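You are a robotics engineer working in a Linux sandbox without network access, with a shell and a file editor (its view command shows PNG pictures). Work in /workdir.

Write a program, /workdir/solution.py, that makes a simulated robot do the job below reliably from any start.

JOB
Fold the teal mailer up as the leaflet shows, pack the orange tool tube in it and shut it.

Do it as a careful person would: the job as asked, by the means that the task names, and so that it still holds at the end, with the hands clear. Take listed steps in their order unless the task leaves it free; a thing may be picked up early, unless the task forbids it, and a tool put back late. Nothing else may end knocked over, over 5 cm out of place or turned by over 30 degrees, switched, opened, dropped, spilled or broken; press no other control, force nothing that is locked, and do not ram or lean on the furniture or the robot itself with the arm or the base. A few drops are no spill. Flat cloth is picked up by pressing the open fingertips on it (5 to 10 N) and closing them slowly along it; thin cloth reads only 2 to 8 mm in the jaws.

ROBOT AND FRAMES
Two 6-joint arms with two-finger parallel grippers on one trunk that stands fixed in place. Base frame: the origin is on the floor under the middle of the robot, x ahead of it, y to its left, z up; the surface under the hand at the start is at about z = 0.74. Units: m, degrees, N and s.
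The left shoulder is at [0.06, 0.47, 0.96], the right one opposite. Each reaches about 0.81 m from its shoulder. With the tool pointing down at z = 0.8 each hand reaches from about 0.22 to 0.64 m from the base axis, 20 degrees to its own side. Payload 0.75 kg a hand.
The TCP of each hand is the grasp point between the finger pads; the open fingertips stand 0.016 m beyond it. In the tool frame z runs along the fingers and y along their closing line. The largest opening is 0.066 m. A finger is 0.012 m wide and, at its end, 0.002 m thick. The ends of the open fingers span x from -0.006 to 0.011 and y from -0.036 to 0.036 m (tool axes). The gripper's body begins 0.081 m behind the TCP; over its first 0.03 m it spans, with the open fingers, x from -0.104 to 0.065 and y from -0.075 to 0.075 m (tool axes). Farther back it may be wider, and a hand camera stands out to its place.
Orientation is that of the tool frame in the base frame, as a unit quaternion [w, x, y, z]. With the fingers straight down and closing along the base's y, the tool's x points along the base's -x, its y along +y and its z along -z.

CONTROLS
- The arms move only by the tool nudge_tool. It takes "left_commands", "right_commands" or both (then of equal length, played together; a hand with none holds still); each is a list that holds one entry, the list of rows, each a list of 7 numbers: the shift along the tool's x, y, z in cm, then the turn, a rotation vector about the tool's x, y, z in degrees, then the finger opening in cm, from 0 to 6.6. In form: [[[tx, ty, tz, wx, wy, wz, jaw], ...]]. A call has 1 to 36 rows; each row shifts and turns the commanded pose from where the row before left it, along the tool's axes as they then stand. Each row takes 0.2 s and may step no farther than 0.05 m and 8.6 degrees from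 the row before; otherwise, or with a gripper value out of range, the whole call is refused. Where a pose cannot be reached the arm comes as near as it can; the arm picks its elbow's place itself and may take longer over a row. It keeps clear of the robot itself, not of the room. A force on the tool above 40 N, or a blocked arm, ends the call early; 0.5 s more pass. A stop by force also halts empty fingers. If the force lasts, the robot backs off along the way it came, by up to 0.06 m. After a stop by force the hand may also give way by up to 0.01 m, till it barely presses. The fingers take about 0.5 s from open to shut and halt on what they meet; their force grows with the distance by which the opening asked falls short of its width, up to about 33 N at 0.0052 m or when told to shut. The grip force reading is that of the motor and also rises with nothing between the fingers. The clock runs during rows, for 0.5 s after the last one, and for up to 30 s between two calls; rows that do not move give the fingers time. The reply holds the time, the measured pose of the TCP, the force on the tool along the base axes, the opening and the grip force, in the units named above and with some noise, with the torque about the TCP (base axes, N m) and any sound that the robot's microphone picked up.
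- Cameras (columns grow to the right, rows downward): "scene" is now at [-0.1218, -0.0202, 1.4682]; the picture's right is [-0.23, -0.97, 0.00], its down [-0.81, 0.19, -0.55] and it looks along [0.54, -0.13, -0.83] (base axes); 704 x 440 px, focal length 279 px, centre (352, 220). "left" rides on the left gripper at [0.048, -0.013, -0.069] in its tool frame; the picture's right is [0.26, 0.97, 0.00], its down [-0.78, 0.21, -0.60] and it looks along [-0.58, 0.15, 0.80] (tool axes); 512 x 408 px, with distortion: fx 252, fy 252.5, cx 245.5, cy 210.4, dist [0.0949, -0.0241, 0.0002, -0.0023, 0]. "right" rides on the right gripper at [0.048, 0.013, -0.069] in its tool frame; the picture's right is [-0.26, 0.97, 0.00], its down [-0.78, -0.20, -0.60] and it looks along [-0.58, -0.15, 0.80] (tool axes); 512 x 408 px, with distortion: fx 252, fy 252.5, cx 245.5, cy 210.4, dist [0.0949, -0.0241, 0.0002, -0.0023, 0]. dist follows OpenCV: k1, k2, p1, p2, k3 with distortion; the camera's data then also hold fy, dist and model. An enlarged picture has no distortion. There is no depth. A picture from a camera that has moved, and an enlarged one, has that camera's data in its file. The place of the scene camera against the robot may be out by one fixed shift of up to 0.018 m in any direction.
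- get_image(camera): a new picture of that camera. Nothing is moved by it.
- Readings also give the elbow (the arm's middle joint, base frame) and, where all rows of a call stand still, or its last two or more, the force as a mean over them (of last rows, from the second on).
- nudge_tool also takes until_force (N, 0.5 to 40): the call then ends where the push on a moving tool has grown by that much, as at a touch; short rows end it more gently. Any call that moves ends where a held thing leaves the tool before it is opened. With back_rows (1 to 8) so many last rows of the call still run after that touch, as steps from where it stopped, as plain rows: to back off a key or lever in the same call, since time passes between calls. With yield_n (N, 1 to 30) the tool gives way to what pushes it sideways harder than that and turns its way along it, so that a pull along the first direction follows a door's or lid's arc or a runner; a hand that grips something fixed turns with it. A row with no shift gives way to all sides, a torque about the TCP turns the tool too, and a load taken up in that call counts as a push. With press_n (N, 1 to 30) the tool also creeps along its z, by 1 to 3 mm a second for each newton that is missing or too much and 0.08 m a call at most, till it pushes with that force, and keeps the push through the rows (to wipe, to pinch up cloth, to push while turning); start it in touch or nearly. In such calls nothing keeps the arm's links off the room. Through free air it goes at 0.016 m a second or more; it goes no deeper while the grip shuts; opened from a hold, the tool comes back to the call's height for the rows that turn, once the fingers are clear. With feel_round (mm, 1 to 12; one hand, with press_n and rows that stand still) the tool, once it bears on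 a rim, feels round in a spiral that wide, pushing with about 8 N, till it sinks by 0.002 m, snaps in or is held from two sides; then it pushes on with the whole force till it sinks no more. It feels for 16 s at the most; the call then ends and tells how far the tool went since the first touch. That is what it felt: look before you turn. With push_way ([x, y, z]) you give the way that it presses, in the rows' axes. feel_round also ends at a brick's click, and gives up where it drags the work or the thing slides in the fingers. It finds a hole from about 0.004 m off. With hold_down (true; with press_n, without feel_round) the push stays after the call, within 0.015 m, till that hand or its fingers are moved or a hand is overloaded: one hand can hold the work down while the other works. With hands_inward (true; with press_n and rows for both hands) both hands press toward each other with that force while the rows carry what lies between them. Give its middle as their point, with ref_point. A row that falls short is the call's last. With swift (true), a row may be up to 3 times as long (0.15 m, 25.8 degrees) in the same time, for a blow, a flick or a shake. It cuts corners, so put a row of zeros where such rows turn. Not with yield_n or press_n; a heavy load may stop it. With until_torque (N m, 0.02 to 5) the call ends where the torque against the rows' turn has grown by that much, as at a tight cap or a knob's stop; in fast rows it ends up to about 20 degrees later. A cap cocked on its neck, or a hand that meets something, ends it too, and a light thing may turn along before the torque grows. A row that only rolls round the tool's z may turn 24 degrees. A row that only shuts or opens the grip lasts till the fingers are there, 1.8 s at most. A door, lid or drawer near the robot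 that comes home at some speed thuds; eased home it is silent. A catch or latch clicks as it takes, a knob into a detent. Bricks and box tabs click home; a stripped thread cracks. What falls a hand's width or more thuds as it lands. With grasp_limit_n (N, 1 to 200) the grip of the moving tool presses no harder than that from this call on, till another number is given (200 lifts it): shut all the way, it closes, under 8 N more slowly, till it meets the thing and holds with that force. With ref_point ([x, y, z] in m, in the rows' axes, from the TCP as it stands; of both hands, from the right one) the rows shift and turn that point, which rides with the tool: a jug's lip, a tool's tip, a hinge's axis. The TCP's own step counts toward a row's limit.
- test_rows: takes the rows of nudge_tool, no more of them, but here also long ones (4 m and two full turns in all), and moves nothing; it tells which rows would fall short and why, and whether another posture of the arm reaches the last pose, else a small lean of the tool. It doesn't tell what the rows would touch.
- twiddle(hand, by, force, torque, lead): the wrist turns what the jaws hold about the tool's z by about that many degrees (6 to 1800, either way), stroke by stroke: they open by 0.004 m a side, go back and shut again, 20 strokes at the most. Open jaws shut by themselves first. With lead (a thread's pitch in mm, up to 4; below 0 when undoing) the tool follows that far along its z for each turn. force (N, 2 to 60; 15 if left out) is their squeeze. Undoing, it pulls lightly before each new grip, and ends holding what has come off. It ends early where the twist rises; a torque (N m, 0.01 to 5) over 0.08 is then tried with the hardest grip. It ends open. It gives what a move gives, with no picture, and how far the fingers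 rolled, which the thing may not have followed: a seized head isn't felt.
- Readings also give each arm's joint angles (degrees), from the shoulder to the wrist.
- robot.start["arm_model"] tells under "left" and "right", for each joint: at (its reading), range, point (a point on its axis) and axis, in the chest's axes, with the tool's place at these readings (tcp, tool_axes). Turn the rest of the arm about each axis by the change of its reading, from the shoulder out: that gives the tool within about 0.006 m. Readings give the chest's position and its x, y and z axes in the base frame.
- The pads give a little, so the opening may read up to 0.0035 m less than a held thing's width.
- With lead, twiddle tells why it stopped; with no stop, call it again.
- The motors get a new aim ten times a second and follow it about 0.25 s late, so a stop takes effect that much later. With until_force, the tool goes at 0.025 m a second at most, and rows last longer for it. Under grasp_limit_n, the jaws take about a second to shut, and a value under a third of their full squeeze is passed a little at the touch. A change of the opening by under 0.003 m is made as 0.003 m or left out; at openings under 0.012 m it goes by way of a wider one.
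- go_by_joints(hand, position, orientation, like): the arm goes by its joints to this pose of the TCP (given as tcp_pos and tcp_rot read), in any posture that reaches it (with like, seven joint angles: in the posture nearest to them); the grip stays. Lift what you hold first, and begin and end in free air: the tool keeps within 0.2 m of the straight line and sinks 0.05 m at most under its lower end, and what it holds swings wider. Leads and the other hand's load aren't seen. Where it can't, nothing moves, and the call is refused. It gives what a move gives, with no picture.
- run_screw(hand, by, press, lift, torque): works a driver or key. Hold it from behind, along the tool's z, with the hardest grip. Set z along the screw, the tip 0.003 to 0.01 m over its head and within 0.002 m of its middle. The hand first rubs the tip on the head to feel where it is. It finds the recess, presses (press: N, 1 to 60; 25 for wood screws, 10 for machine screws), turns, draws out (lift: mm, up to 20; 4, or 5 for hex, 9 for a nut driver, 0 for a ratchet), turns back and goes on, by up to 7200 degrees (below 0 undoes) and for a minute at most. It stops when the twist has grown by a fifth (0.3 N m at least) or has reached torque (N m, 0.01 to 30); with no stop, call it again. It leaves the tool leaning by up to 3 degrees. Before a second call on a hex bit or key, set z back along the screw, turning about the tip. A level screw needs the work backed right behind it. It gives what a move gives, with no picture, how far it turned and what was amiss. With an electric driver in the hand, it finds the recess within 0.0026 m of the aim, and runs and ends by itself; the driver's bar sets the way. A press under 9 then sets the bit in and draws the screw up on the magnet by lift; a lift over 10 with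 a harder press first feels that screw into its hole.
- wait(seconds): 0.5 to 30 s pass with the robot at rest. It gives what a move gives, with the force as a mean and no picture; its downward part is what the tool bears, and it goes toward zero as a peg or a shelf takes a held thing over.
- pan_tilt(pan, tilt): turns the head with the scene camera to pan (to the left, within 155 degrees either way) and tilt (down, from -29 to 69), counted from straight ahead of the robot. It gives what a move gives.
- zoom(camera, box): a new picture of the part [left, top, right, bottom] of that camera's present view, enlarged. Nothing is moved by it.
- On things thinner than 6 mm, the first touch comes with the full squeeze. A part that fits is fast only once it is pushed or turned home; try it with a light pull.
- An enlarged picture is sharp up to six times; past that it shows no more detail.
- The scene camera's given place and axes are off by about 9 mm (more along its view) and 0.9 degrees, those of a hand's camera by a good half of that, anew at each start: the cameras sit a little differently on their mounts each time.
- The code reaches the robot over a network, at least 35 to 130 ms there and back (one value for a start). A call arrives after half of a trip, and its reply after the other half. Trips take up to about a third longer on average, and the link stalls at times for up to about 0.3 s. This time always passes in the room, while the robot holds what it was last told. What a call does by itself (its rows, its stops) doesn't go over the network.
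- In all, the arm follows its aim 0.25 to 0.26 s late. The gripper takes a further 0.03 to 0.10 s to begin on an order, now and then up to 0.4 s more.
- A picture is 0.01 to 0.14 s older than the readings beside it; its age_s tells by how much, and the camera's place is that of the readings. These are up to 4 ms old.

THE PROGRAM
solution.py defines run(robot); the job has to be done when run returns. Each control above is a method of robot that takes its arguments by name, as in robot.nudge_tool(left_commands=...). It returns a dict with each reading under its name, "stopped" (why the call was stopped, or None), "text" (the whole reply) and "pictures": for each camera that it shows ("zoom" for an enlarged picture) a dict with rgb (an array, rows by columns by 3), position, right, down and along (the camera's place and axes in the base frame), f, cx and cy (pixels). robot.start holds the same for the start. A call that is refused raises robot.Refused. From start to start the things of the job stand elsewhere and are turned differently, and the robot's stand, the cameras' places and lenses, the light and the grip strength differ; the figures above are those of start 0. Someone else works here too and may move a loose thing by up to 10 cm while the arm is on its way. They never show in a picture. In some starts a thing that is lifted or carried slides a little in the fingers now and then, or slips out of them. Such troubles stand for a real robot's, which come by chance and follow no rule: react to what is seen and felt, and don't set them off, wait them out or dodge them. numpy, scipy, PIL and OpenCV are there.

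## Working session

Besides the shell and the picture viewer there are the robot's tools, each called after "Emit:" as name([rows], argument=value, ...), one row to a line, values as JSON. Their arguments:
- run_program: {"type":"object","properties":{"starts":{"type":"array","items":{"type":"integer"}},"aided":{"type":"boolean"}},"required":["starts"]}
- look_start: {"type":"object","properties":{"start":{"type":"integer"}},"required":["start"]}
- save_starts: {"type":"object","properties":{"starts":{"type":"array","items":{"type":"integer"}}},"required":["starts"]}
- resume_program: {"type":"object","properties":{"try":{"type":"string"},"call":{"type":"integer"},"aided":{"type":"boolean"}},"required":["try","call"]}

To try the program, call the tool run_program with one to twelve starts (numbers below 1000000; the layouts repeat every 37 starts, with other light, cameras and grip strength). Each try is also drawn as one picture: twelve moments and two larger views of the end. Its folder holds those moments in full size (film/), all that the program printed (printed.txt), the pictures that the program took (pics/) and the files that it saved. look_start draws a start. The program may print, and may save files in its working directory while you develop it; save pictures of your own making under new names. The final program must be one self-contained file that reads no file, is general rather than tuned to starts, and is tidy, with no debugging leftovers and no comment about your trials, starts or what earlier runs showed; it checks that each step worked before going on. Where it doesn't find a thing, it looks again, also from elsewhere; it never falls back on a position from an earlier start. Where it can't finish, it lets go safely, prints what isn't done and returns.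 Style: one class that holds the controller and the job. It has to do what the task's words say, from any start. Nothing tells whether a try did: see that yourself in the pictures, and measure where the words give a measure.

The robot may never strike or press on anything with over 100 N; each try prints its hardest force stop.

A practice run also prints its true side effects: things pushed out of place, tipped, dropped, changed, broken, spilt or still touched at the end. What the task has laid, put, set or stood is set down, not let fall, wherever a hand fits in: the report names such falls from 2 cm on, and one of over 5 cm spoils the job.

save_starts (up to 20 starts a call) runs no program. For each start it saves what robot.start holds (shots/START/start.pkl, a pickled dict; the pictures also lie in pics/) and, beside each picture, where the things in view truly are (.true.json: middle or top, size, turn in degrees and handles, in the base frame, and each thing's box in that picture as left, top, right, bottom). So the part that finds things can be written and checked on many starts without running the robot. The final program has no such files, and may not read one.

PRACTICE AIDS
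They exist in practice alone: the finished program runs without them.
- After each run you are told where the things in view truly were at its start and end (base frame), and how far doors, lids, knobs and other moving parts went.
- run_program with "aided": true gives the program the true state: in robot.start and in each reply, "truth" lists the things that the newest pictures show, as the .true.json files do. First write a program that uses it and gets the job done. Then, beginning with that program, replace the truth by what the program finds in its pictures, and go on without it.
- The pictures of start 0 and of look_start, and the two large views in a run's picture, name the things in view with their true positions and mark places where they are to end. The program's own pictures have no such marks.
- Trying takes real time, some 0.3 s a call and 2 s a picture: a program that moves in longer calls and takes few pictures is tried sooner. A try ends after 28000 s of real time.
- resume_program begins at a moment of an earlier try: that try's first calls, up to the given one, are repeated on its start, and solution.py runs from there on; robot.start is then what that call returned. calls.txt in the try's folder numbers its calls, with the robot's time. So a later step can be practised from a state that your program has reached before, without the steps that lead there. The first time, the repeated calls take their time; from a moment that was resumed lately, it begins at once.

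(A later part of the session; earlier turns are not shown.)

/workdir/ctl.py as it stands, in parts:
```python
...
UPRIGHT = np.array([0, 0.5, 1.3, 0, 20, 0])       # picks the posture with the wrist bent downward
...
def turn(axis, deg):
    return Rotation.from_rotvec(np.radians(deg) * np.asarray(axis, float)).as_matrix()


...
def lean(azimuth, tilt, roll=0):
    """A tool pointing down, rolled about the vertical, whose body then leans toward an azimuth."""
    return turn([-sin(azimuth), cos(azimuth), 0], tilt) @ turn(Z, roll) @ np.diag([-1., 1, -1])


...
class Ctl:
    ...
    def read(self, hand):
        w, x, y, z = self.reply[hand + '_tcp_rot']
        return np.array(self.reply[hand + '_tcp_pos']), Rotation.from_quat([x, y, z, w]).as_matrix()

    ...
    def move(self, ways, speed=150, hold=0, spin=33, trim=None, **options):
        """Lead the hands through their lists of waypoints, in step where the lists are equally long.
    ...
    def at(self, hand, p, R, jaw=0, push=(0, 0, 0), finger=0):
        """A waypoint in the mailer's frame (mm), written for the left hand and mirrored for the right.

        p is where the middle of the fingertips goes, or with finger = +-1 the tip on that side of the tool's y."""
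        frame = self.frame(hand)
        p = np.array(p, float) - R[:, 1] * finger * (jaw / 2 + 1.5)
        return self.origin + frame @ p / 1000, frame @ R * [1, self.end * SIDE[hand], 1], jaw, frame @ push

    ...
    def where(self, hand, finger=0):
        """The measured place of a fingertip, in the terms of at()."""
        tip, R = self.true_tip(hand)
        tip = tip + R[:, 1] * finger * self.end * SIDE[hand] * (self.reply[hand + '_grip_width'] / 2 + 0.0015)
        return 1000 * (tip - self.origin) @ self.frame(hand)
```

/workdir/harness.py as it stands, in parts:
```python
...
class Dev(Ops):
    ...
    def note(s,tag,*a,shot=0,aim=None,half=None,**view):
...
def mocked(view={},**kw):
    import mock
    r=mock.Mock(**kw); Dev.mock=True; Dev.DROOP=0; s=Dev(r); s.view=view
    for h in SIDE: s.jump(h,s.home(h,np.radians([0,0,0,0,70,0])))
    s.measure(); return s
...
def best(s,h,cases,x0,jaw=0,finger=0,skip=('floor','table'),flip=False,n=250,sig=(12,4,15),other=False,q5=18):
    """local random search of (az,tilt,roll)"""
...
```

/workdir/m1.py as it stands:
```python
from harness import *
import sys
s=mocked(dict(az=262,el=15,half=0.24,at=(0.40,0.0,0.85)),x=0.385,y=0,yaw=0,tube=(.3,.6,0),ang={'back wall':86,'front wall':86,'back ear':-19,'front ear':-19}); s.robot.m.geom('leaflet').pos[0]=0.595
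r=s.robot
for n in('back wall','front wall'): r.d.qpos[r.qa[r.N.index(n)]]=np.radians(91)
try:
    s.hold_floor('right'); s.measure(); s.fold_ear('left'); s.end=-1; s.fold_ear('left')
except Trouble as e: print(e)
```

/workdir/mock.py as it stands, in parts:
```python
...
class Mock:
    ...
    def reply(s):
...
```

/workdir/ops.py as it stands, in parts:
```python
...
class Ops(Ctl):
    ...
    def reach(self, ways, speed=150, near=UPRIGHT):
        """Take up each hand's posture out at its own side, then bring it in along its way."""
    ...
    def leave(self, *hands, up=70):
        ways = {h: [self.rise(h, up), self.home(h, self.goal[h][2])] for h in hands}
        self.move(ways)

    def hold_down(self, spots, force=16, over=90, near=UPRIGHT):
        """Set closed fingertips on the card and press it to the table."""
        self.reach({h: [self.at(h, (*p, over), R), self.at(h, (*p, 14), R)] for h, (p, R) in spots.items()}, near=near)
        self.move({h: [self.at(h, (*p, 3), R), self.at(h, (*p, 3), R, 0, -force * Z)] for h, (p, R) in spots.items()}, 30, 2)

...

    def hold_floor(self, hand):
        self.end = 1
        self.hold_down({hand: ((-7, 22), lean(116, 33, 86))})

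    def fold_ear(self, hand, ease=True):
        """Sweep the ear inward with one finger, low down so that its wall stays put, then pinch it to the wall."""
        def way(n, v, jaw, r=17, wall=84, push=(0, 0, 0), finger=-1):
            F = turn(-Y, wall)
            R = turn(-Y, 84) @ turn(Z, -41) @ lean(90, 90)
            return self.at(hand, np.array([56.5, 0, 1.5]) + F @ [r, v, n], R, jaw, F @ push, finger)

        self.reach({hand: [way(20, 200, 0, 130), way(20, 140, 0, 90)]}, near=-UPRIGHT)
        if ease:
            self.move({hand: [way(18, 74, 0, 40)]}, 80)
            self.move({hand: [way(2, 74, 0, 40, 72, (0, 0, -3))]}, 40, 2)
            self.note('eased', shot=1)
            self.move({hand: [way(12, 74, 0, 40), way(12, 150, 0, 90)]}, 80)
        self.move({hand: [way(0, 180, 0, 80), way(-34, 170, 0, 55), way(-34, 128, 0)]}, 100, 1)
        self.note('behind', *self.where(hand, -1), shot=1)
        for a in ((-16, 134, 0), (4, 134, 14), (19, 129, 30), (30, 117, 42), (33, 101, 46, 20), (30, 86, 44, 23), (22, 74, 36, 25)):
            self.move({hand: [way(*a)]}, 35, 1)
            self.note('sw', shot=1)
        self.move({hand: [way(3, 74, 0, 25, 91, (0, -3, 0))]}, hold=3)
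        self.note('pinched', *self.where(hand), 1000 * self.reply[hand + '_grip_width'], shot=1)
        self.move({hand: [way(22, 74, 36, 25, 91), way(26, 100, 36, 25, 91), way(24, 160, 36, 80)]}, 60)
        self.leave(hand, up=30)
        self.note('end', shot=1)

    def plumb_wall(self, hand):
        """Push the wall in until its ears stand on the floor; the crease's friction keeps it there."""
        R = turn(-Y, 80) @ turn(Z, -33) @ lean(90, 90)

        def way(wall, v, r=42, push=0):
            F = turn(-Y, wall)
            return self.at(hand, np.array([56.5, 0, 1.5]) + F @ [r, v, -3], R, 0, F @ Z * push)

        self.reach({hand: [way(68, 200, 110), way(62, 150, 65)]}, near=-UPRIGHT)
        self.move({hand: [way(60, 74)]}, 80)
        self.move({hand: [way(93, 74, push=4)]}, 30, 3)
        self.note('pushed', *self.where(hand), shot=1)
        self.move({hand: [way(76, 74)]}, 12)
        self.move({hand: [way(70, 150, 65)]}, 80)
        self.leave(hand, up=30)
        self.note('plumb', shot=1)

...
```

```bash
cd /workdir && cat mock.py && cat dev.py && cat vis.py && cat t11.py t12.py && ls runs | tail -50 | tr '\n' ' '
```

```text
"""My own rough surrogate of arms + blank, for designing paths offline."""
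import numpy as np, mujoco, cv2, copy
from dev import *
from kin import *
KP=np.array([130,220,250,35,125,10.])
# name: parent, hinge point (u,v), axis, outline
def panels():
    D={'floor':(None,(0,0),None,[(-56.5,-93),(56.5,-93),(56.5,93),(-56.5,93)]),
     'front wall':('floor',(-56.5,0),(0,1),[(-56.5,-91.5),(-110.5,-91.5),(-110.5,91.5),(-56.5,91.5)]),
     'back wall':('floor',(56.5,0),(0,-1),[(56.5,-91.5),(109.7,-91.5),(109.7,91.5),(56.5,91.5)]),
     'lid':('back wall',(109.7,0),(0,-1),[(109.7,-83.5),(220.5,-83.5),(220.5,83.5),(109.7,83.5)]),
     'tuck flap':('lid',(219,0),(0,-1),[(219,-78),(247,-78),(262,-71),(267.5,-55),(267.5,55),(262,71),(247,78),(219,78)])}
    for n,s in(('left',1),('right',-1)):
        m=lambda P:[(u,s*v) for u,v in P]; ear=[(60,90.5),(60,141),(63,144),(92,144),(106.5,119),(108.5,90.5)]
        D[n+' front ear']=('front wall',(0,s*90.5),(s,0),m([(-u,v) for u,v in ear]))
        D[n+' back ear']=('back wall',(0,s*90.5),(s,0),m(ear))
        D[n+' outer wall']=('floor',(0,s*93.5),(s,0),m([(-58.5,94.5),(58.5,94.5),(58.5,148.5),(-58.5,148.5)]))
        D[n+' wall top']=(n+' outer wall',(0,s*147),(s,0),m([(-54.5,147),(54.5,147),(54.5,154),(-54.5,154)]))
        D[n+' inner wall']=(n+' wall top',(0,s*154),(s,0),m([(-54.5,154),(54.5,154),(51.5,205.5),(-51.5,205.5)]))
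        D[n+' lid wing']=('lid',(0,s*82.5),(s,0),m([(113,82.5),(117,98),(125,105.5),(143,119),(159,127),(198.5,127),(213.5,82.5)]))
    return D
PAN=panels()
f3=lambda a:' '.join(f'{x:.6g}' for x in np.ravel(a))
def build(x,y,yaw,tube,mu,up=False):
    A=[];
    def body(n):
        par,h,ax,o=PAN[n]; V=[(u-h[0],v-h[1],z) for u,v in o for z in(-1.5,1.5)]; A.append(f'<mesh name="{n}" vertex="{f3(np.array(V)/1000)}"/>')
        if par is None: t=f'<body name="{n}" pos="{x} {y} 0.7415" euler="0 0 {yaw}"><freejoint name="box"/>'
        else: t=f'<body name="{n}" pos="{f3(np.r_[np.subtract(h,PAN[par][1]),0]/1000)}"><joint name="{n}" axis="{ax[0]} {ax[1]} 0" range="-20 172" armature="2e-5" damping="0.002"/>'
        t+=f'<geom name="{n}" type="mesh" mesh="{n}" density="150" friction="{mu}" rgba="0.2 0.7 0.7 1"/>'
        return t+''.join(body(k) for k in PAN if PAN[k][0]==n)+'</body>'
    B=body('floor'); ACT=''
    for s in(1,-1):
        V=[(xx,s*yy,16-d) for d,xs,ys in((0,(-0.7,10),(0,1.6)),(60,(-21,24),(4.5,26)),(88,(-27,30),(7,26))) for xx in xs for yy in ys]
        A.append(f'<mesh name="f{s}" vertex="{f3(np.array(V)/1000)}"/>')
    for h in SH:
        g=lambda n,lo,hi:f'<geom name="{h} {n}" class="arm" type="box" pos="{f3((np.add(lo,hi)/2*[1,1,-1]+[0,0,16])/1000)}" size="{f3(np.subtract(hi,lo)/2000)}"/>'
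        fl=[0.27,3.6,1.8,0.09,0.39,0.026]; J=lambda i,ax:f'<joint name="{h}{i}" axis="{ax}" armature="{[.2,.4,.3,.02,.05,.005][i]}" frictionloss="{fl[i]}" damping="{KP[i]*0.12}"/>'
        cy=13*(-1 if h=='left' else 1)
        B+=f'''<body pos="{f3(SH[h])}" gravcomp="1">{J(0,"0 0 1")}{J(1,"0 1 0")}<geom name="{h} upper" class="arm" type="capsule" fromto="0 0 0 0 0 .3" size=".025"/>
        <body pos=".06 0 .3" euler="0 -90 0" gravcomp="1">{J(2,"0 1 0")}<geom name="{h} fore" class="arm" type="capsule" fromto="0 0 0 .29 0 0" size=".028"/>
        <body pos=".3 0 0" gravcomp="1">{J(3,"1 0 0")}{J(4,"0 1 0")}{J(5,"1 0 0")}<inertial pos="0 0 0" mass=".1" diaginertia="1e-3 1e-3 1e-3"/>
        <body name="{h} tool" pos=".2 0 0" quat="{f3(qR(F))}" gravcomp="1">{g("rail",(-22,-77,88),(22,77,120))}{g("d405",(-108,-23,110),(-20,23,158))}{g("cam",(42,cy-12,85),(66,cy+12,110))}{g("wrist",(-25,-25,120),(25,25,225))}'''
        for s in(1,-1):
            B+=f'<body gravcomp="1"><joint name="{h} f{s}" type="slide" axis="0 {s} 0" range="0 .034" damping="60" armature=".3"/><geom name="{h} finger{s}" class="arm" type="mesh" mesh="f{s}" contype="{2 if h=="left" else 4}" friction="1.0"/></body>'
        B+='</body></body></body></body>'
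        ACT+=''.join(f'<position joint="{h}{i}" kp="{KP[i]}"/>' for i in range(6))+''.join(f'<position joint="{h} f{s}" kp="12000" forcerange="-30 30"/>' for s in(1,-1))
    EQ=''.join(f'<joint joint1="{h} f1" joint2="{h} f-1" solref=".004 1" solimp=".99 .999 .001"/>' for h in SH)
    return f'''<mujoco><option timestep="0.002" integrator="implicitfast" cone="elliptic" impratio="10"/>
    <default><geom solref=".004 1" solimp=".98 .999 .001"/><default class="arm"><geom density="300" contype="2" conaffinity="1" rgba=".3 .3 .3 1" friction="1.0"/></default></default>
    <asset>{"".join(A)}</asset><worldbody><geom name="table" type="plane" size="2 2 .1" pos="0 0 .74" friction="{mu}" rgba=".8 .65 .4 1"/>
    <geom name="deck" type="box" pos="0 0 .8115" size=".195 .6 .0215" rgba=".45 .45 .5 1"/>
    <geom name="leaflet" type="box" pos="{0.595 if x<0.28 or up else 0.66} 0 .84" euler="0 18 0" size=".002 .16 .105" rgba="1 1 1 1"/>
    <body name="tube" pos="{tube[0]} {tube[1]} .7535" euler="0 0 {tube[2]}"><freejoint name="tube"/><geom name="tube" type="box" size=".0655 .0135 .0135" mass=".1" friction="{mu}" rgba="1 .5 0 1"/></body>
    {B}</worldbody><equality>{EQ}</equality><actuator>{ACT}</actuator></mujoco>'''
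class Mock:
    class Refused(Exception): pass
    def __init__(s,x=0.275,y=0,yaw=0,tube=(0.47,0.3,0),ang={},mu=0.5,k=2.2):
        s.m=m=mujoco.MjModel.from_xml_string(build(x,y,yaw,tube,mu,ang.get("back wall",0)>50)); s.d=d=mujoco.MjData(m)
        s.N=[n for n in PAN if n!='floor']; s.ji=[m.joint(n).id for n in s.N]; s.qa=m.jnt_qposadr[s.ji]
        ln=[np.ptp(np.array(PAN[n][3])[:,0 if PAN[n][2][0] else 1])/1000 for n in s.N]; m.jnt_stiffness[s.ji]=k*np.array(ln); m.dof_frictionloss[m.jnt_dofadr[s.ji]]=k*np.array(ln)*0.09
        for n,a in ang.items():
            for nn,i in zip(s.N,s.qa):
                if nn==n or nn.split(' ',1)[-1]==n: d.qpos[i]=m.qpos_spring[i]=np.radians(a)
        s.cmd={}; s.qc={}; s.jaw={}; s.ai={h:m.jnt_qposadr[m.joint(h+'0').id] for h in SH}; s.hits={}; s.near={}; s.frames=[]; s.fmax=0
        for h,sg in(('left',1),('right',-1)):
            s.cmd[h]=(np.array([0.3,0.35*sg,1.0]),R0); s.qc[h]=ik(h,*s.cmd[h]); s.jaw[h]=0.066; d.qpos[s.ai[h]:s.ai[h]+8]=[*s.qc[h],.033,.033]
        s.names=[m.geom(i).name for i in range(m.ngeom)]
        s.G={h:[i for i,n in enumerate(s.names) if n.startswith(h) and n.split()[1] in('rail','d405','cam','wrist','fore','finger1','finger-1')] for h in SH}
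        s.O=[i for i,n in enumerate(s.names) if n in PAN or n in('deck','leaflet','table')]
        s.step({},0.3); s.start=s.reply()
    def step(s,tg,T):
        m,d=s.m,s.d; n=int(round(T/0.02)); q0={h:s.qc[h].copy() for h in SH}
        for k in range(1,n+1):
            for i,h in enumerate(SH):
                if h in tg:
                    s.qc[h]=q0[h]+(tg[h][0]-q0[h])*k/n
                    s.jaw[h]+=np.clip((tg[h][1] if tg[h][1]>0 else -0.006)-s.jaw[h],-0.003,0.003)
                d.ctrl[8*i:8*i+8]=[*s.qc[h],s.jaw[h]/2,s.jaw[h]/2]
            mujoco.mj_step(m,d,10)
            a=d.qpos[s.qa]; r=m.qpos_spring[s.qa]
            r=r+(a-r>0.25)*np.maximum(0.555*a-r,0)*0.02/1.0; m.qpos_spring[s.qa]=np.minimum(r,a+0.56)
        f=np.zeros(6); s.tf=np.zeros(3)
        for i in range(d.ncon):
            c=d.contact[i]; a,b=s.names[c.geom1],s.names[c.geom2]; mujoco.mj_contactForce(m,d,i,f)
            if a=='table' and b in PAN: s.tf+=c.frame.reshape(3,3).T@f[:3]
            if f[0]>0.05 and not('table' in(a,b) and(a in PAN or b in PAN or 'tube' in(a,b))): k=tuple(sorted((a,b))); s.hits[k]=max(s.hits.get(k,0),f[0])
        if tg:
            for h in SH:
                for g in s.G[h]:
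                    for o in (s.O if 'finger' not in s.names[g] else [])+(s.G['right'] if h=='left' else []):
                        lim=0.03 if o not in s.O else 0.008
                        if s.names[o]!='table' and np.linalg.norm(d.geom_xpos[g]-d.geom_xpos[o])>m.geom_rbound[g]+m.geom_rbound[o]+lim: continue
                        e=mujoco.mj_geomDistance(m,d,g,o,lim,None)
                        if e<lim and e!=0: k=(s.names[g],s.names[o]); s.near[k]=min(s.near.get(k,1),e)
    def reply(s):
        r={'stopped':None,'text':'','t':s.d.time,'pictures':{'scene':None}}
        for h in SH:
            q=s.d.qpos[s.ai[h]:s.ai[h]+8]; p,R=fk(h,q[:6]); a=np.degrees(q[:6])*SG[h]
            r[h+'_tcp_pos']=p; r[h+'_tcp_rot']=qR(R); r[h+'_joint angles']=[a[0],a[1],0,*a[2:]]; r[h+'_grip_width']=q[6]+q[7]
            r[h+'_contact_force']=np.linalg.lstsq(jac(h,q[:6]).T,KP*(q[:6]-s.qc[h]),rcond=None)[0][:3]
        b=s.d.body('floor'); R=b.xmat.reshape(3,3); t=s.d.body('tube'); Rt=t.xmat.reshape(3,3)
        r['truth']=[dict(name='teal mailer',centre=b.xpos.copy(),yaw=round(np.degrees(np.arctan2(R[1,0],R[0,0]))-90,1),tilt=round(np.degrees(np.arccos(min(1,R[2,2]))))),
          dict(name='orange tool tube',centre=t.xpos.copy(),yaw=np.degrees(np.arctan2(Rt[1,0],Rt[0,0])))]+[dict(name='teal mailer '+n,now=np.degrees(s.d.qpos[i])) for n,i in zip(s.N,s.qa)]
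        return r
    def nudge_tool(s,left_commands=None,right_commands=None,**kw):
        C={h:c[0] for h,c in(('left',left_commands),('right',right_commands)) if c}
        for i in range(len(next(iter(C.values())))):
            tg={}
            for h in C:
                w=np.array(C[h][i]); p,R=s.cmd[h]
                if np.linalg.norm(w[:3])>5 or np.linalg.norm(w[3:6])>8.6 and np.linalg.norm(w[3:5])>1e-6: raise s.Refused(f'row {w}')
                s.cmd[h]=(p+R@w[:3]/100,R@Ro.from_rotvec(np.radians(w[3:6])).as_matrix()); tg[h]=(ik(h,*s.cmd[h],s.qc[h]),w[6]/100)
            s.step(tg,0.2)
        s.step(tg,0.5); return s.reply()
    def go_by_joints(s,hand,position,orientation,like=None):
        s.cmd[hand]=(np.array(position),Rq(orientation)); q=ik(hand,*s.cmd[hand],np.radians(np.delete(like,2))*SG[hand]); s.qc[hand]=q; s.d.qpos[s.ai[hand]:s.ai[hand]+6]=q; s.step({},0.4); return s.reply()
    def wait(s,seconds): s.step({},min(seconds,4)); return s.reply()
    def report(s):
        ab=lambda k:k.replace('left','L').replace('right','R').replace(' wall','').replace(' lid wing',' wing').replace('finger','f')
        t=' '.join(f'[{ab(a)}|{ab(b)} {f:.0f}]' for (a,b),f in s.hits.items() if f>0.5 and not(a=='floor' and 'finger' in b)); n=' '.join(f'[{ab(a)}|{ab(b)} {1000*e:.0f}]' for (a,b),e in s.near.items())
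        s.hits={}; s.near={}; return f'T{s.tf.round().astype(int)} '+t+(' NEAR '+n if n else '')
    def shot(s,tag='',az=200,el=35,at=None,half=0.2,W=330,H=250):
        m,d=s.m,s.d; at=d.body('floor').xpos+[0.01,0,0.07] if at is None else np.array(at)
        e=np.array([np.cos(np.radians(el))*np.cos(np.radians(az)),np.cos(np.radians(el))*np.sin(np.radians(az)),np.sin(np.radians(el))]); r=np.cross(-e,[0,0,1]); r/=np.linalg.norm(r); dn=np.cross(-e,r)
        X,Y=np.meshgrid(np.linspace(-half,half,W),np.linspace(-half*H/W,half*H/W,H)); V=(-2*e+X[...,None]*r+Y[...,None]*dn).reshape(-1,3); V/=np.linalg.norm(V,axis=1)[:,None]
        gid=np.zeros(W*H,'i4'); dist=np.zeros(W*H); nr=np.zeros(3*W*H); m.geom('deck').group=3; m.geom('leaflet').group=3
        mujoco.mj_multiRay(m,d,at+2*e,V.ravel(),np.array([1,1,1,0,0,0],'u1'),1,-1,gid,dist,nr,W*H,100.)
        sh=0.55+0.45*np.abs(nr.reshape(-1,3)@np.array([0.45,0.3,0.84])); im=(m.geom_rgba[gid,2::-1]*sh[:,None]*255).reshape(H,W,3); g=gid.reshape(H,W); im[g<0]=230
        im[1:][g[1:]!=g[:-1]]=0; im[:,1:][g[:,1:]!=g[:,:-1]]=0; im=im.astype('u1').copy(); cv2.putText(im,tag,(3,13),0,0.45,(0,0,255),1); s.frames.append(im)
    def sheet(s,cols=4):
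        F=s.frames+[s.frames[0]*0]*(-len(s.frames)%cols); cv2.imwrite('/workdir/m.png',np.vstack([np.hstack(F[i:i+cols]) for i in range(0,len(F),cols)]))
if __name__=='__main__':
    import time; t=time.time(); r=Mock(ang={'front wall':88,'back wall':88,'front ear':85,'back ear':85,'left outer wall':40,'left wall top':50,'left inner wall':50}); r.wait(3); print(time.time()-t,r.report())
    r.shot('a'); r.shot('b',az=180,el=10,half=0.5); print(time.time()-t); r.sheet(2)
import numpy as np, time, os, sys, pickle, cv2
from scipy.spatial.transform import Rotation as Ro, Slerp
def Rq(q): return Ro.from_quat([q[1],q[2],q[3],q[0]]).as_matrix()
def qR(R):
    q=Ro.from_matrix(R).as_quat(); return [float(q[3]),float(q[0]),float(q[1]),float(q[2])]
def rot(ax,deg): return Ro.from_euler(ax,deg,degrees=True).as_matrix()
def rv(R): return np.degrees(Ro.from_matrix(R).as_rotvec())
R0=np.diag([-1.,1,-1])
np.set_printoptions(precision=4,suppress=True,linewidth=200)
def zoomat(robot,P,half=40,c=None):
    c=c or robot.start['pictures']['scene']
    d=np.array(P)-c['position']; z=d@c['along']
    u=c['cx']+c['f']*(d@c['right'])/z; v=c['cy']+c['f']*(d@c['down'])/z
    return robot.zoom(camera='scene',box=[u-half*1.6,v-half,u+half*1.6,v+half])
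def load(png):
    import json
    d=json.load(open(png[:-4]+'.json')); d={k:(np.array(v) if isinstance(v,list) else v) for k,v in d.items()}
    d['rgb']=cv2.imread(png)[:,:,::-1].copy(); return d

TIP=np.array([0.0025,0,0.016])
def frame(z,x):
    z=np.array(z,float); z/=np.linalg.norm(z); x=np.array(x,float); x-=z*(x@z); x/=np.linalg.norm(x)
    return np.c_[x,np.cross(z,x),z]
class Ctl:
    def __init__(s,robot):
        s.robot=robot; s.r=robot.start; s.cmd={}
        for h in('left','right'):
            s.cmd[h]=[np.array(s.r[h+'_tcp_pos']),Rq(s.r[h+'_tcp_rot']),6.6]
        s.cam=robot.start['pictures'].get('scene') if robot.start.get('pictures') else None
    def read(s,h): return np.array(s.r[h+'_tcp_pos']),Rq(s.r[h+'_tcp_rot'])
    def tip(s,h):
        p,R=s.read(h); return p+R@TIP
    def jump(s,h,tip,R):
        p=np.array(tip)-R@TIP
        s.r=s.robot.go_by_joints(hand=h,position=[float(a) for a in p],orientation=qR(R)); s.cmd[h][:2]=p,R
    def rows(s,h,way,v,w):
        p,R,j=s.cmd[h]; t=p+R@TIP; out=[]
        for t2,R2,j2 in way:
            t2=t if t2 is None else np.array(t2,float); R2=R if R2 is None else R2; j2=j if j2 is None else j2
            d=Ro.from_matrix(R.T@R2).as_rotvec()
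            n=max(1,int(np.ceil(max(np.linalg.norm(t2-t)/(v*0.2),np.degrees(np.linalg.norm(d))/(w*0.2))-1e-6)))
            for k in range(1,n+1):
                Rk=R@Ro.from_rotvec(d*k/n).as_matrix(); out.append((t+(t2-t)*k/n-Rk@TIP,Rk,j2))
            t,R,j=t2,R2,j2
        return out
    def go(s,v=0.1,w=35,hold=0,kw={},**ways):
        P={h:s.rows(h,way,v,w) for h,way in ways.items()}
        n=max(len(a) for a in P.values())+hold
        for h in P: P[h]+= [P[h][-1]]*(n-len(P[h]))
        for i in range(0,n,36):
            args={}
            for h in P:
                rows=[]
                for p,R,j in P[h][i:i+36]:
                    p0,R1,_=s.cmd[h]
                    rows.append([float(a) for a in (*(100*R1.T@(p-p0)),*rv(R1.T@R),j)]); s.cmd[h]=[p,R,j]
                args[h+'_commands']=[rows]
            s.r=s.robot.nudge_tool(**args,**kw)
            if s.r['stopped']: print('STOP',s.r['stopped']); break
        return s.r
    def truth(s,r): return {t['name'].replace('teal mailer ',''):t for t in r.get('truth',[])}
    def setM(s,r):
        t=s.truth(r)['teal mailer']; s.c=np.array([*t['centre'][:2],0.74]); s.M=rot('z',t['yaw']+90)
    def W(s,u,v,z): return s.c+s.M@np.array([u,v,z])/1000
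    def L(s,p): return 1000*s.M.T@(p-s.c)
    def look(s,tag='',at=(30,0,30),half=60,hs=('left','right')):
        r=zoomat(s.robot,s.W(*at),half,s.cam); T=s.truth(r)
        ab=lambda k:''.join(w[0] for w in k.split())
        m=T.get('teal mailer')
        print(tag,'|',' '.join(f"{ab(k)}={t['now']:.0f}" for k,t in sorted(T.items()) if 'now' in t), '| M',m and (s.L(np.array(m['centre'])).round(0),m['yaw'],m['tilt']),
          '|',' '.join(f"{h[0]}:{s.L(s.tip(h)).round(1)} F{(s.M.T@s.r[h+'_contact_force']).round(1)}" for h in hs))
        return T
import numpy as np, cv2
from scipy.spatial.transform import Rotation as Ro
from scipy.ndimage import map_coordinates, gaussian_filter
# half outline (u,v) mm, going from the front middle over the left side to the back middle
HALF=[[(-110.5,12),(-110.5,91.5)],[(-108.5,93),(-106.5,119),(-92,144),(-64,144)],
 [(-58.5,146),(-58.5,148.5)],[(-54.5,149),(-51.5,206.5),(-42,206.5)],[(-18,206.5),(18,206.5)],[(42,206.5),(51.5,206.5),(54.5,149)],
 [(64,144),(92,144),(106.5,119),(108.5,97)],[(117,98),(125,105.5),(143,119),(159,127),(198.5,127),(213.5,84.5)],[(222,78),(247,78)],[(267.5,55),(267.5,0)]]
SLOT=[[(18,85.5),(18,90.3),(42,90.3),(42,85.5),(18,85.5)][::-1],[(-42,85.5),(-42,90.3),(-18,90.3),(-18,85.5),(-42,85.5)][::-1]]
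def samples(lines,step=4):
    P=[];N=[];I=[];k=0
    for ln in lines:
        for a,b in zip(ln[:-1],ln[1:]):
            a=np.array(a,float);b=np.array(b,float);L=np.linalg.norm(b-a);t=(b-a)/L;n=np.array([-t[1],t[0]])
            for s in np.arange(2,L-1.9,step):
                for m in(1,-1): P.append([*((a+t*s)*[1,m]),0]);N.append([*(n*[1,m]),0]);I.append(k)
            k+=1
    return np.array(P)/1000,np.array(N),np.array(I)
EP,EN,EI=samples(HALF+SLOT)
def campose(c):
    R=np.c_[c['right'],c['down'],c['along']]; U,_,V=np.linalg.svd(R); return np.array(c['position']),U@V
def proj(c,X):
    x=X[...,0]/X[...,2]; y=X[...,1]/X[...,2]
    if 'dist' in c:
        k1,k2,p1,p2,k3=c['dist']; r=np.minimum(x*x+y*y,2.2); g=1+r*(k1+r*(k2+r*k3))
        x,y=x*g+2*p1*x*y+p2*(r+2*x*x),y*g+p1*(r+2*y*y)+2*p2*x*y
    return np.stack([c['cx']+c['f']*x,c['cy']+c.get('fy',c['f'])*y],-1)
OFF=0.5
def tealness(rgb):
    a=rgb.astype('f4'); return gaussian_filter((a[...,2]+a[...,1])/2-a[...,0],0.6), a.max(2)
def edges(c,T,X,Nn,rng):
    t,br=T; u=proj(c,X); n=proj(c,X+Nn*1e-4)-u
    e=np.cross(Nn,c['_up']); tt=proj(c,X+e*1e-4)-u; nn=np.stack([-tt[:,1],tt[:,0]],1); nn*=np.sign((nn*n).sum(1))[:,None]/np.linalg.norm(nn,axis=1)[:,None]
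    s=np.arange(-rng-4,rng+4.1,0.5); G=u[:,None]+nn[:,None]*s[None,:,None]-OFF
    pr=map_coordinates(t,[G[...,1],G[...,0]],order=1,cval=np.nan); b=map_coordinates(br,[G[...,1],G[...,0]],order=1)
    pr=np.maximum(pr,0)
    g=pr[:,:-4]-pr[:,4:]; g=np.nan_to_num(g); g[:,:6]=0; g[:,-6:]=0
    sc=g*np.exp(-0.5*(s[2:-2]/(rng+1e-9))**2); k=sc.argmax(1)+2; i=np.arange(len(k)); k=np.clip(k,7,len(s)-8)
    lvl=pr[i,k-6]; out=pr[i,k+6]
    w=np.stack([pr[i,k+j] for j in range(-6,7)],1)
    pos=s[k]-3.25+0.5*np.clip((w-out[:,None])/(lvl-out+1e-6)[:,None],0,1.1).sum(1)
    good=(X[:,2]>0.03)&(lvl>35)&(out<0.35*lvl)&np.isfinite(pos)&(b[i,np.minimum(k+14,len(s)-1)]>60)&(np.abs(X[:,:2]/X[:,2:]).max(1)<1.15)
    return u+nn*pos[:,None],nn,good
def fit(c,p,R,rngs=(30,20,12,6,4,3,3),P=EP,N=EN):
    # p,R: camera in blank frame
    T=tealness(c['rgb'])
    for rng in rngs:
        c['_up']=R[2]
        U,nn,good=edges(c,T,(P-p)@R,N@R,rng); U=U[good];nn=nn[good];Q=P[good]
        for it in range(6):
            f=lambda d:((proj(c,(Q-p-d[:3])@(Ro.from_rotvec(d[3:]).as_matrix()@R))-U)*nn).sum(1)
            r=f(np.zeros(6)); J=np.stack([(f(e*1e-5)-r)/1e-5 for e in np.eye(6)],1)
            w=1/(1+(r/max(0.4,rng/6))**2); H=J.T@(J*w[:,None])+np.diag([1e3]*3+[1e2]*3)*rng**2/9
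            d=-np.linalg.solve(H,J.T@(w*r)); p=p+d[:3]; R=Ro.from_rotvec(d[3:]).as_matrix()@R
    return p,R,dict(r=r,good=good,H=H,U=U,w=w)
def draw(c,p,R,info=None,P=EP):
    im=c['rgb'].copy(); X=(P-p)@R
    for u in proj(c,X[X[:,2]>0.03]):
        if abs(u).max()<2000: cv2.circle(im,(int(u[0]),int(u[1])),1,(255,0,0),-1)
    return im
from t9 import *
from scipy.spatial.transform import Rotation as Ro
def model(x,u,d):
    """camera pose in base from per-arm x (6 offsets, 6 mount) and universal u"""
    h=d['h']; g=d['g']; dq=x[:6]+u[:6]*g+u[6:12]*np.tanh(g/[.05,.3,.3,.05,.05,.02])+u[12:18]*d['drift']
    p,R=forward(h,d['q']+dq)[:2]
    return p+R@(d['mp']+x[6:9]),R@Ro.from_rotvec(x[9:12]).as_matrix()@d['mR']
def resid(x,u,D):
    r=[]
    for d in D:
        p,R=model(x,u,d); r.append(np.r_[1000*(p-d['pw']),np.degrees(rotvec(R@d['Rw'].T))*3])
    return np.array(r)
if __name__=='__main__':
  out={}; u=np.zeros(18); u[5]=np.radians(-5.5)
  for st in(18,4):
    (o,A),log=getD(st); o=o+[0,0,0.003]
    for h in SIDE:
        D=[d for d in log if d['h']==h]; x=np.zeros(12)
        for d in D:
            d['c']['rgb']=cv2.imdecode(d['c']['rgb'],1)
            for k in('position','right','down','along'): d['c'][k]=np.array(d['c'][k])
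            p,R=forward(h,d['q'])[:2]; pc,Rc=vis.campose(d['c']); d['mp']=R.T@(pc-p); d['mR']=R.T@Rc
        for rng in((40,30,20,12,6,4,3),(16,10,6,4,3,3),(6,4,3,3)):
            for d in D:
                p,R=model(x,u,d); p,R,i=vis.fit(d['c'],A.T@(p-o),A.T@R,rng); d['pw'],d['Rw']=o+A@p,A@R; d['n']=(abs(i['r'])<0.7).sum(); d['res']=np.median(abs(i['r'])) if len(i['r']) else 9
                d['sig']=1000*np.sqrt(np.trace(np.linalg.inv(i['H'])[:3,:3]))*0.5
            G=[d for d in D if d['n']>80 and d['res']<0.4 and d['sig']<1.5]
            f=least_squares(lambda x:np.r_[resid(x,u,G).ravel(),x*10],x,loss='soft_l1'); x=f.x
        print(st,h,len(G),len(D),resid(x,u,G).std(0).round(2),np.degrees(x[:6]).round(1),(1000*x[6:9]).round(1),np.degrees(x[9:]).round(1))
        for d in G: d['c']={k:v for k,v in d['c'].items() if k!='rgb'}
        out[st,h]=G,x
  pickle.dump(out,open('cal2.pkl','wb'))
from t11 import *
out=pickle.load(open('cal2.pkl','rb')); C={}
def mod(z,d):
    p,R=forward(d['h'],d['q']+z[:6])[:2]; B=Ro.from_rotvec(z[15:18]).as_matrix(); p=B@(p-shoulder(d['h']))+shoulder(d['h'])+z[12:15]; R=B@R
    return p+R@(d['mp']+z[6:9]),R@Ro.from_rotvec(z[9:12]).as_matrix()@d['mR']
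def rr(z,G): return np.array([np.r_[1000*(p-d['pw']),np.degrees(rotvec(R@d['Rw'].T))*6] for d in G for p,R in[mod(z,d)]])
S=np.r_[np.radians([.5,1,1,2,2,3]),[.005]*3,np.radians([.5]*3),[.005]*3,np.radians([.5]*3)]
for k,(G,x) in out.items():
    z=least_squares(lambda z:np.r_[rr(z,G).ravel(),z/S],np.zeros(18),x_scale=S).x
    print(k,rr(z,G).std(0).round(2),np.degrees(z[:6]).round(1),(1000*z[6:9]).round(1),np.degrees(z[9:12]).round(1),(1000*z[12:15]).round(1),np.degrees(z[15:]).round(2)); C[k]=z
pickle.dump(C,open('cal3.pkl','wb'))
002_start4 003_start4 004_start4 005_start18 006_start1 006_start18 007_start18 008_start18 009_start18 010_start18 011_start18 012_start18 013_start18 014_start18 015_start18 016_start18 017_start18 018_start18 019_start1 019_start18 019_start4 020_start4 021_start4 022_start18 023_start18 024_start18 025_start18 026_start18 026_start4 027_start18 028_start18 029_start18 030_start18 031_start18 032_start18 033_start18 034_start18 035_start18 036_start18 037_start18 038_start18 039_start18 
```

View /workdir/start0/pics/000_scene.png

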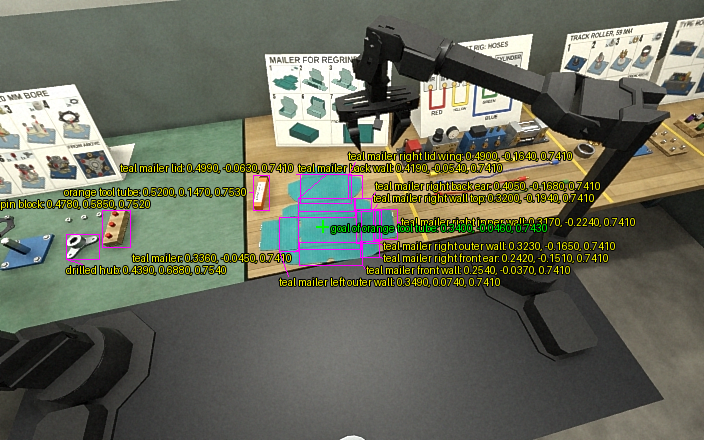

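```bash
cd /workdir && cat > m2.py <<'E'
from harness import *
s=mocked(x=0.385,y=0,yaw=0,tube=(.3,.6,0),ang={'back wall':90,'front wall':90}); s.robot.m.geom('leaflet').pos[0]=0.595
A=[{'back wall':a,'front wall':a,'back ear':e,'front ear':e} for a in(94,) for e in(-20,95)]
for p in((-10,20,3),(-15,35,3),(-20,20,3),(0,30,3)):
    print(p)
    for x0,fl in(((110,20,150),False),((110,20,-160),False),((110,20,180),True),((110,30,90),False)):
        best(s,'right',[(p,a) for a in A],x0,flip=fl,n=120)
E
time python m2.py
```

```text
(-10, 20, 3)
   18 [106  20 167] rail|right front ear [  53   43   88   14   32 -151]
   25 [ 141    8 -134] rail|front wall [ 56  49  73  -3  51 -76]
   29 [144   5 183] cam|right lid wing [  56   50   70   -2   56 -120]
   18 [131  14 182] rail|front wall [  56   45   82   -3   40 -120]
(-15, 35, 3)
   14 [124  11 177] cam|right lid wing [  55   44   83    0   42 -128]
   15 [ 120    4 -160] cam|right lid wing [  55   48   74    0   54 -105]
   13 [119  14 173] cam|right lid wing [  54   42   87    3   37 -135]
   12 [ 82  -3 207] rail|lid [ 56  53  65  -2  65 -96]
(-20, 20, 3)
   33 [166  -1 176] finger1|front wall [  56   53   64    1   64 -128]
   33 [ 126   -2 -182] cam|back wall [  56   54   62    0   66 -126]
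   21 [137  -4 200] finger1|front wall [  56   56   58    1   70 -104]
   29 [101   4 182] cam|right lid wing [  56   50   70    2   56 -123]
(0, 30, 3)
   17 [136  13 203] rail|lid [ 55  45  81  -4  41 -99]
   19 [ 146   19 -192] finger-1|front wall [  57   43   87  -13   33 -125]
   15 [116  23 181] rail|front wall [  52   41   92   11   25 -136]
   27 [172  13 178] rail|front wall [  58   47   76  -13   49 -116]
real	0m2.762s
user	0m2.784s
sys	0m0.077s
```

```bash
cd /workdir && python - <<'E'
import re
t=open('ops.py').read()
a=t.index('    def hold_floor'); b=t.index('    def plumb_wall')
t=t[:a]+'''    def hold_floor(self, hand):
        self.end = 1
        self.hold_down({hand: ((-12, 22), lean(140, 7, 183))})

    def fold_ear(self, hand, ease=True):
        """Sweep the ear inward with one finger, low down so that its wall stays put, then pinch it to the wall."""
        def way(n, v, jaw, r=22, wall=84, push=(0, 0, 0), finger=-1):
            F = turn(-Y, wall)
            R = turn(-Y, 84) @ turn(Z, -34) @ lean(90, 90)
            return self.at(hand, np.array([56.5, 0, 1.5]) + F @ [r, v, n], R, jaw, F @ push, finger)

        self.reach({hand: [way(24, 200, 0, 130), way(24, 140, 0, 80)]}, near=-UPRIGHT)
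        if ease:
            self.move({hand: [way(22, 74, 0, 36)]}, 80)
            self.move({hand: [way(2, 74, 0, 36, 74, (0, 0, -3))]}, 40, 2)
            self.note('eased', shot=1)
            self.move({hand: [way(16, 74, 0, 36), way(16, 165, 0, 85)]}, 80)
        self.move({hand: [way(0, 190, 0, 80), way(-40, 170, 0, 55), way(-40, 126, 0)]}, 100, 1)
        self.note('behind', *self.where(hand, -1), shot=1)
        for a in ((-16, 132, 0), (4, 133, 14), (19, 127, 30), (29, 115, 42), (32, 100, 46), (30, 86, 44, 24), (22, 74, 36, 25)):
            self.move({hand: [way(*a)]}, 35, 1)
            self.note('sw', shot=1)
        self.move({hand: [way(3, 74, 0, 25, 89, (0, -3, 0))]}, hold=3)
        self.note('pinched', *self.where(hand), 1000 * self.reply[hand + '_grip_width'], shot=1)
        self.move({hand: [way(22, 74, 36, 25, 89), way(26, 100, 36, 25, 89), way(24, 160, 36, 75)]}, 60)
        self.leave(hand, up=30)
        self.note('end', shot=1)

'''+t[b:]
open('ops.py','w').write(t)
E
sed -i "s/'back ear':-19,'front ear':-19/'back ear':-19,'front ear':-19/" m1.py && time python m1.py
```

```text
eased  | bw=71 fw=86 lbe=-17 lfe=-19 llw=-9 l=-5 rbe=-18 rfe=-19 | M[ 3 -1  0] -1 t0 lerr[-1  1 -3] T[-5  1 29] [L f1|L wing 1] [back|L f1 5] [L back ear|L f1 2] NEAR [L rail|L wing 7] [L d405|L wing 8]
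behind 99.2 126.1 16.0 | bw=86 fw=86 lbe=-19 lfe=-19 low=1 rbe=-19 rfe=-19 row=1 | M[3 0 0] -1 t0 lerr[-1  0 -3] T[ 0 -1 26] [L f1|L wing 2] NEAR [L rail|L wing 8]
sw  | bw=88 fw=86 lbe=-9 lfe=-19 low=1 rbe=-19 rfe=-19 row=1 | M[3 0 0] -1 t0 lerr[2 0 3] T[ 1  1 26] [L back ear|L f-1 2]
sw  | bw=88 fw=86 lbe=13 lfe=-19 low=1 rbe=-19 rfe=-19 row=1 | M[3 0 0] -1 t0 lerr[2 0 3] T[ 1 -1 25] [L back ear|L f-1 2]
sw  | bw=88 fw=86 lbe=31 lfe=-19 low=1 rbe=-19 rfe=-19 row=1 | M[3 0 0] -1 t0 lerr[3 1 3] T[ 1  0 25] [L back ear|L f-1 1]
sw  | bw=85 fw=86 lbe=53 lfe=-19 low=1 rbe=-19 rfe=-19 row=1 | M[3 0 0] -1 t0 lerr[4 2 4] T[ 0  1 26] [L back ear|L f-1 2]
sw  | bw=90 fw=86 lbe=76 lfe=-19 low=1 rbe=-19 rfe=-19 row=1 | M[3 0 0] -1 t0 lerr[ 0  2 -3] T[-1  2 28] [L back ear|L f-1 4]
sw  | bw=87 fw=86 lbe=100 lfe=-19 low=1 rbe=-19 rfe=-19 row=1 | M[ 3 -1  0] -1 t0 lerr[-1  2 -4] T[ 0  2 26] [L back ear|L f-1 4]
sw  | bw=85 fw=86 lbe=123 lfe=-19 low=1 rbe=-19 rfe=-19 row=1 | M[ 3 -1  0] -1 t0 lerr[-1  3 -5] T[-2  3 28] [L back ear|L f-1 5] NEAR [L d405|L wing 2]
pinched 58.7 78.0 21.2 2.8 | bw=84 fw=86 lbe=179 lfe=-19 llw=-1 low=1 l=-2 rbe=-19 rfe=-19 | M[1 1 0] 0 t0 lerr[ 3  4 -5] T[ 3  1 23] [back|L f1 16] [L back ear|L f-1 20] [back|L f-1 5] [L d405|L wing 4] NEAR [L d405|L wing -0]
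end  | bw=86 fw=86 lbe=90 lfe=-19 low=1 rbe=-19 rfe=-19 row=1 | M[1 1 0] 0 t0 T[-1  0 26] [L d405|L wing 3] [L back ear|L f-1 5] NEAR [L d405|L wing -0]
eased  | bw=86 fw=73 lbe=90 lfe=-17 rbe=-19 rfe=-17 | M[-1  1  0] 0 t0 lerr[4 1 2] rerr[-1  2  0] T[ 5 -1 24] [front|L f-1 3] [L f-1|L front ear 4]
behind 99.8 126.1 18.0 | bw=86 fw=86 lbe=90 lfe=-19 low=1 rbe=-19 rfe=-19 row=1 | M[-1  1  0] 0 t0 rerr[-1  2  0] T[-1  0 25] [front|L f-1 4] NEAR [L rail|deck 5]
sw  | bw=86 fw=88 lbe=90 lfe=-10 low=1 rbe=-19 rfe=-19 row=1 | M[-1  1  0] 0 t0 lerr[-1  1 -3] rerr[-1  2  0] T[-1  1 26] [L f1|L front ear 1]
sw  | bw=86 fw=89 lbe=90 lfe=11 low=1 rbe=-19 rfe=-19 row=1 | M[-1  1  0] 0 t0 lerr[-2  1 -3] rerr[-1  2  0] T[-1  0 25] [L f1|L front ear 1]
sw  | bw=86 fw=89 lbe=90 lfe=29 low=1 rbe=-19 rfe=-19 row=1 | M[-1  1  0] 0 t0 lerr[-1  1 -3] rerr[-1  2  0] T[-1  1 26] [L f1|L front ear 1]
sw  | bw=86 fw=88 lbe=90 lfe=55 low=1 rbe=-19 rfe=-19 row=1 | M[-1  1  0] 0 t0 lerr[ 1  2 -3] T[-1  2 26] [L f1|L front ear 2]
sw  | bw=86 fw=86 lbe=90 lfe=79 low=1 rbe=-19 rfe=-19 row=1 | M[-1  1  0] 0 t0 lerr[ 4  3 -2] T[ 0  2 26] [L f1|L front ear 3]
sw  | bw=86 fw=84 lbe=90 lfe=100 low=1 rbe=-19 rfe=-19 row=1 | M[-1  1  0] 1 t0 lerr[ 4  3 -3] T[ 0  2 26] [L f1|L front ear 3]
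sw  | bw=86 fw=82 lbe=90 lfe=121 low=1 rbe=-19 rfe=-19 row=1 | M[-1  1  0] 1 t0 lerr[ 5  4 -4] T[ 2  2 26] [L f1|L front ear 4]
pinched 59.6 75.4 21.6 2.7 | bw=86 fw=84 lbe=90 lfe=179 low=2 rbe=-19 rfe=-19 | M[-1  0  0] 0 t0 lerr[-4  1 -5] T[-5  5 27] [front|L f-1 29] [L f1|L front ear 22] [front|L f1 5] [L f-1|L front ear 5]
end  | bw=86 fw=86 lbe=90 lfe=90 low=1 rbe=-19 rfe=-19 row=1 | M[-1  0  0] 0 t0 T[ 0  0 25] [L f1|L front ear 4]
real	0m3.648s
user	0m3.779s
sys	0m0.060s
```

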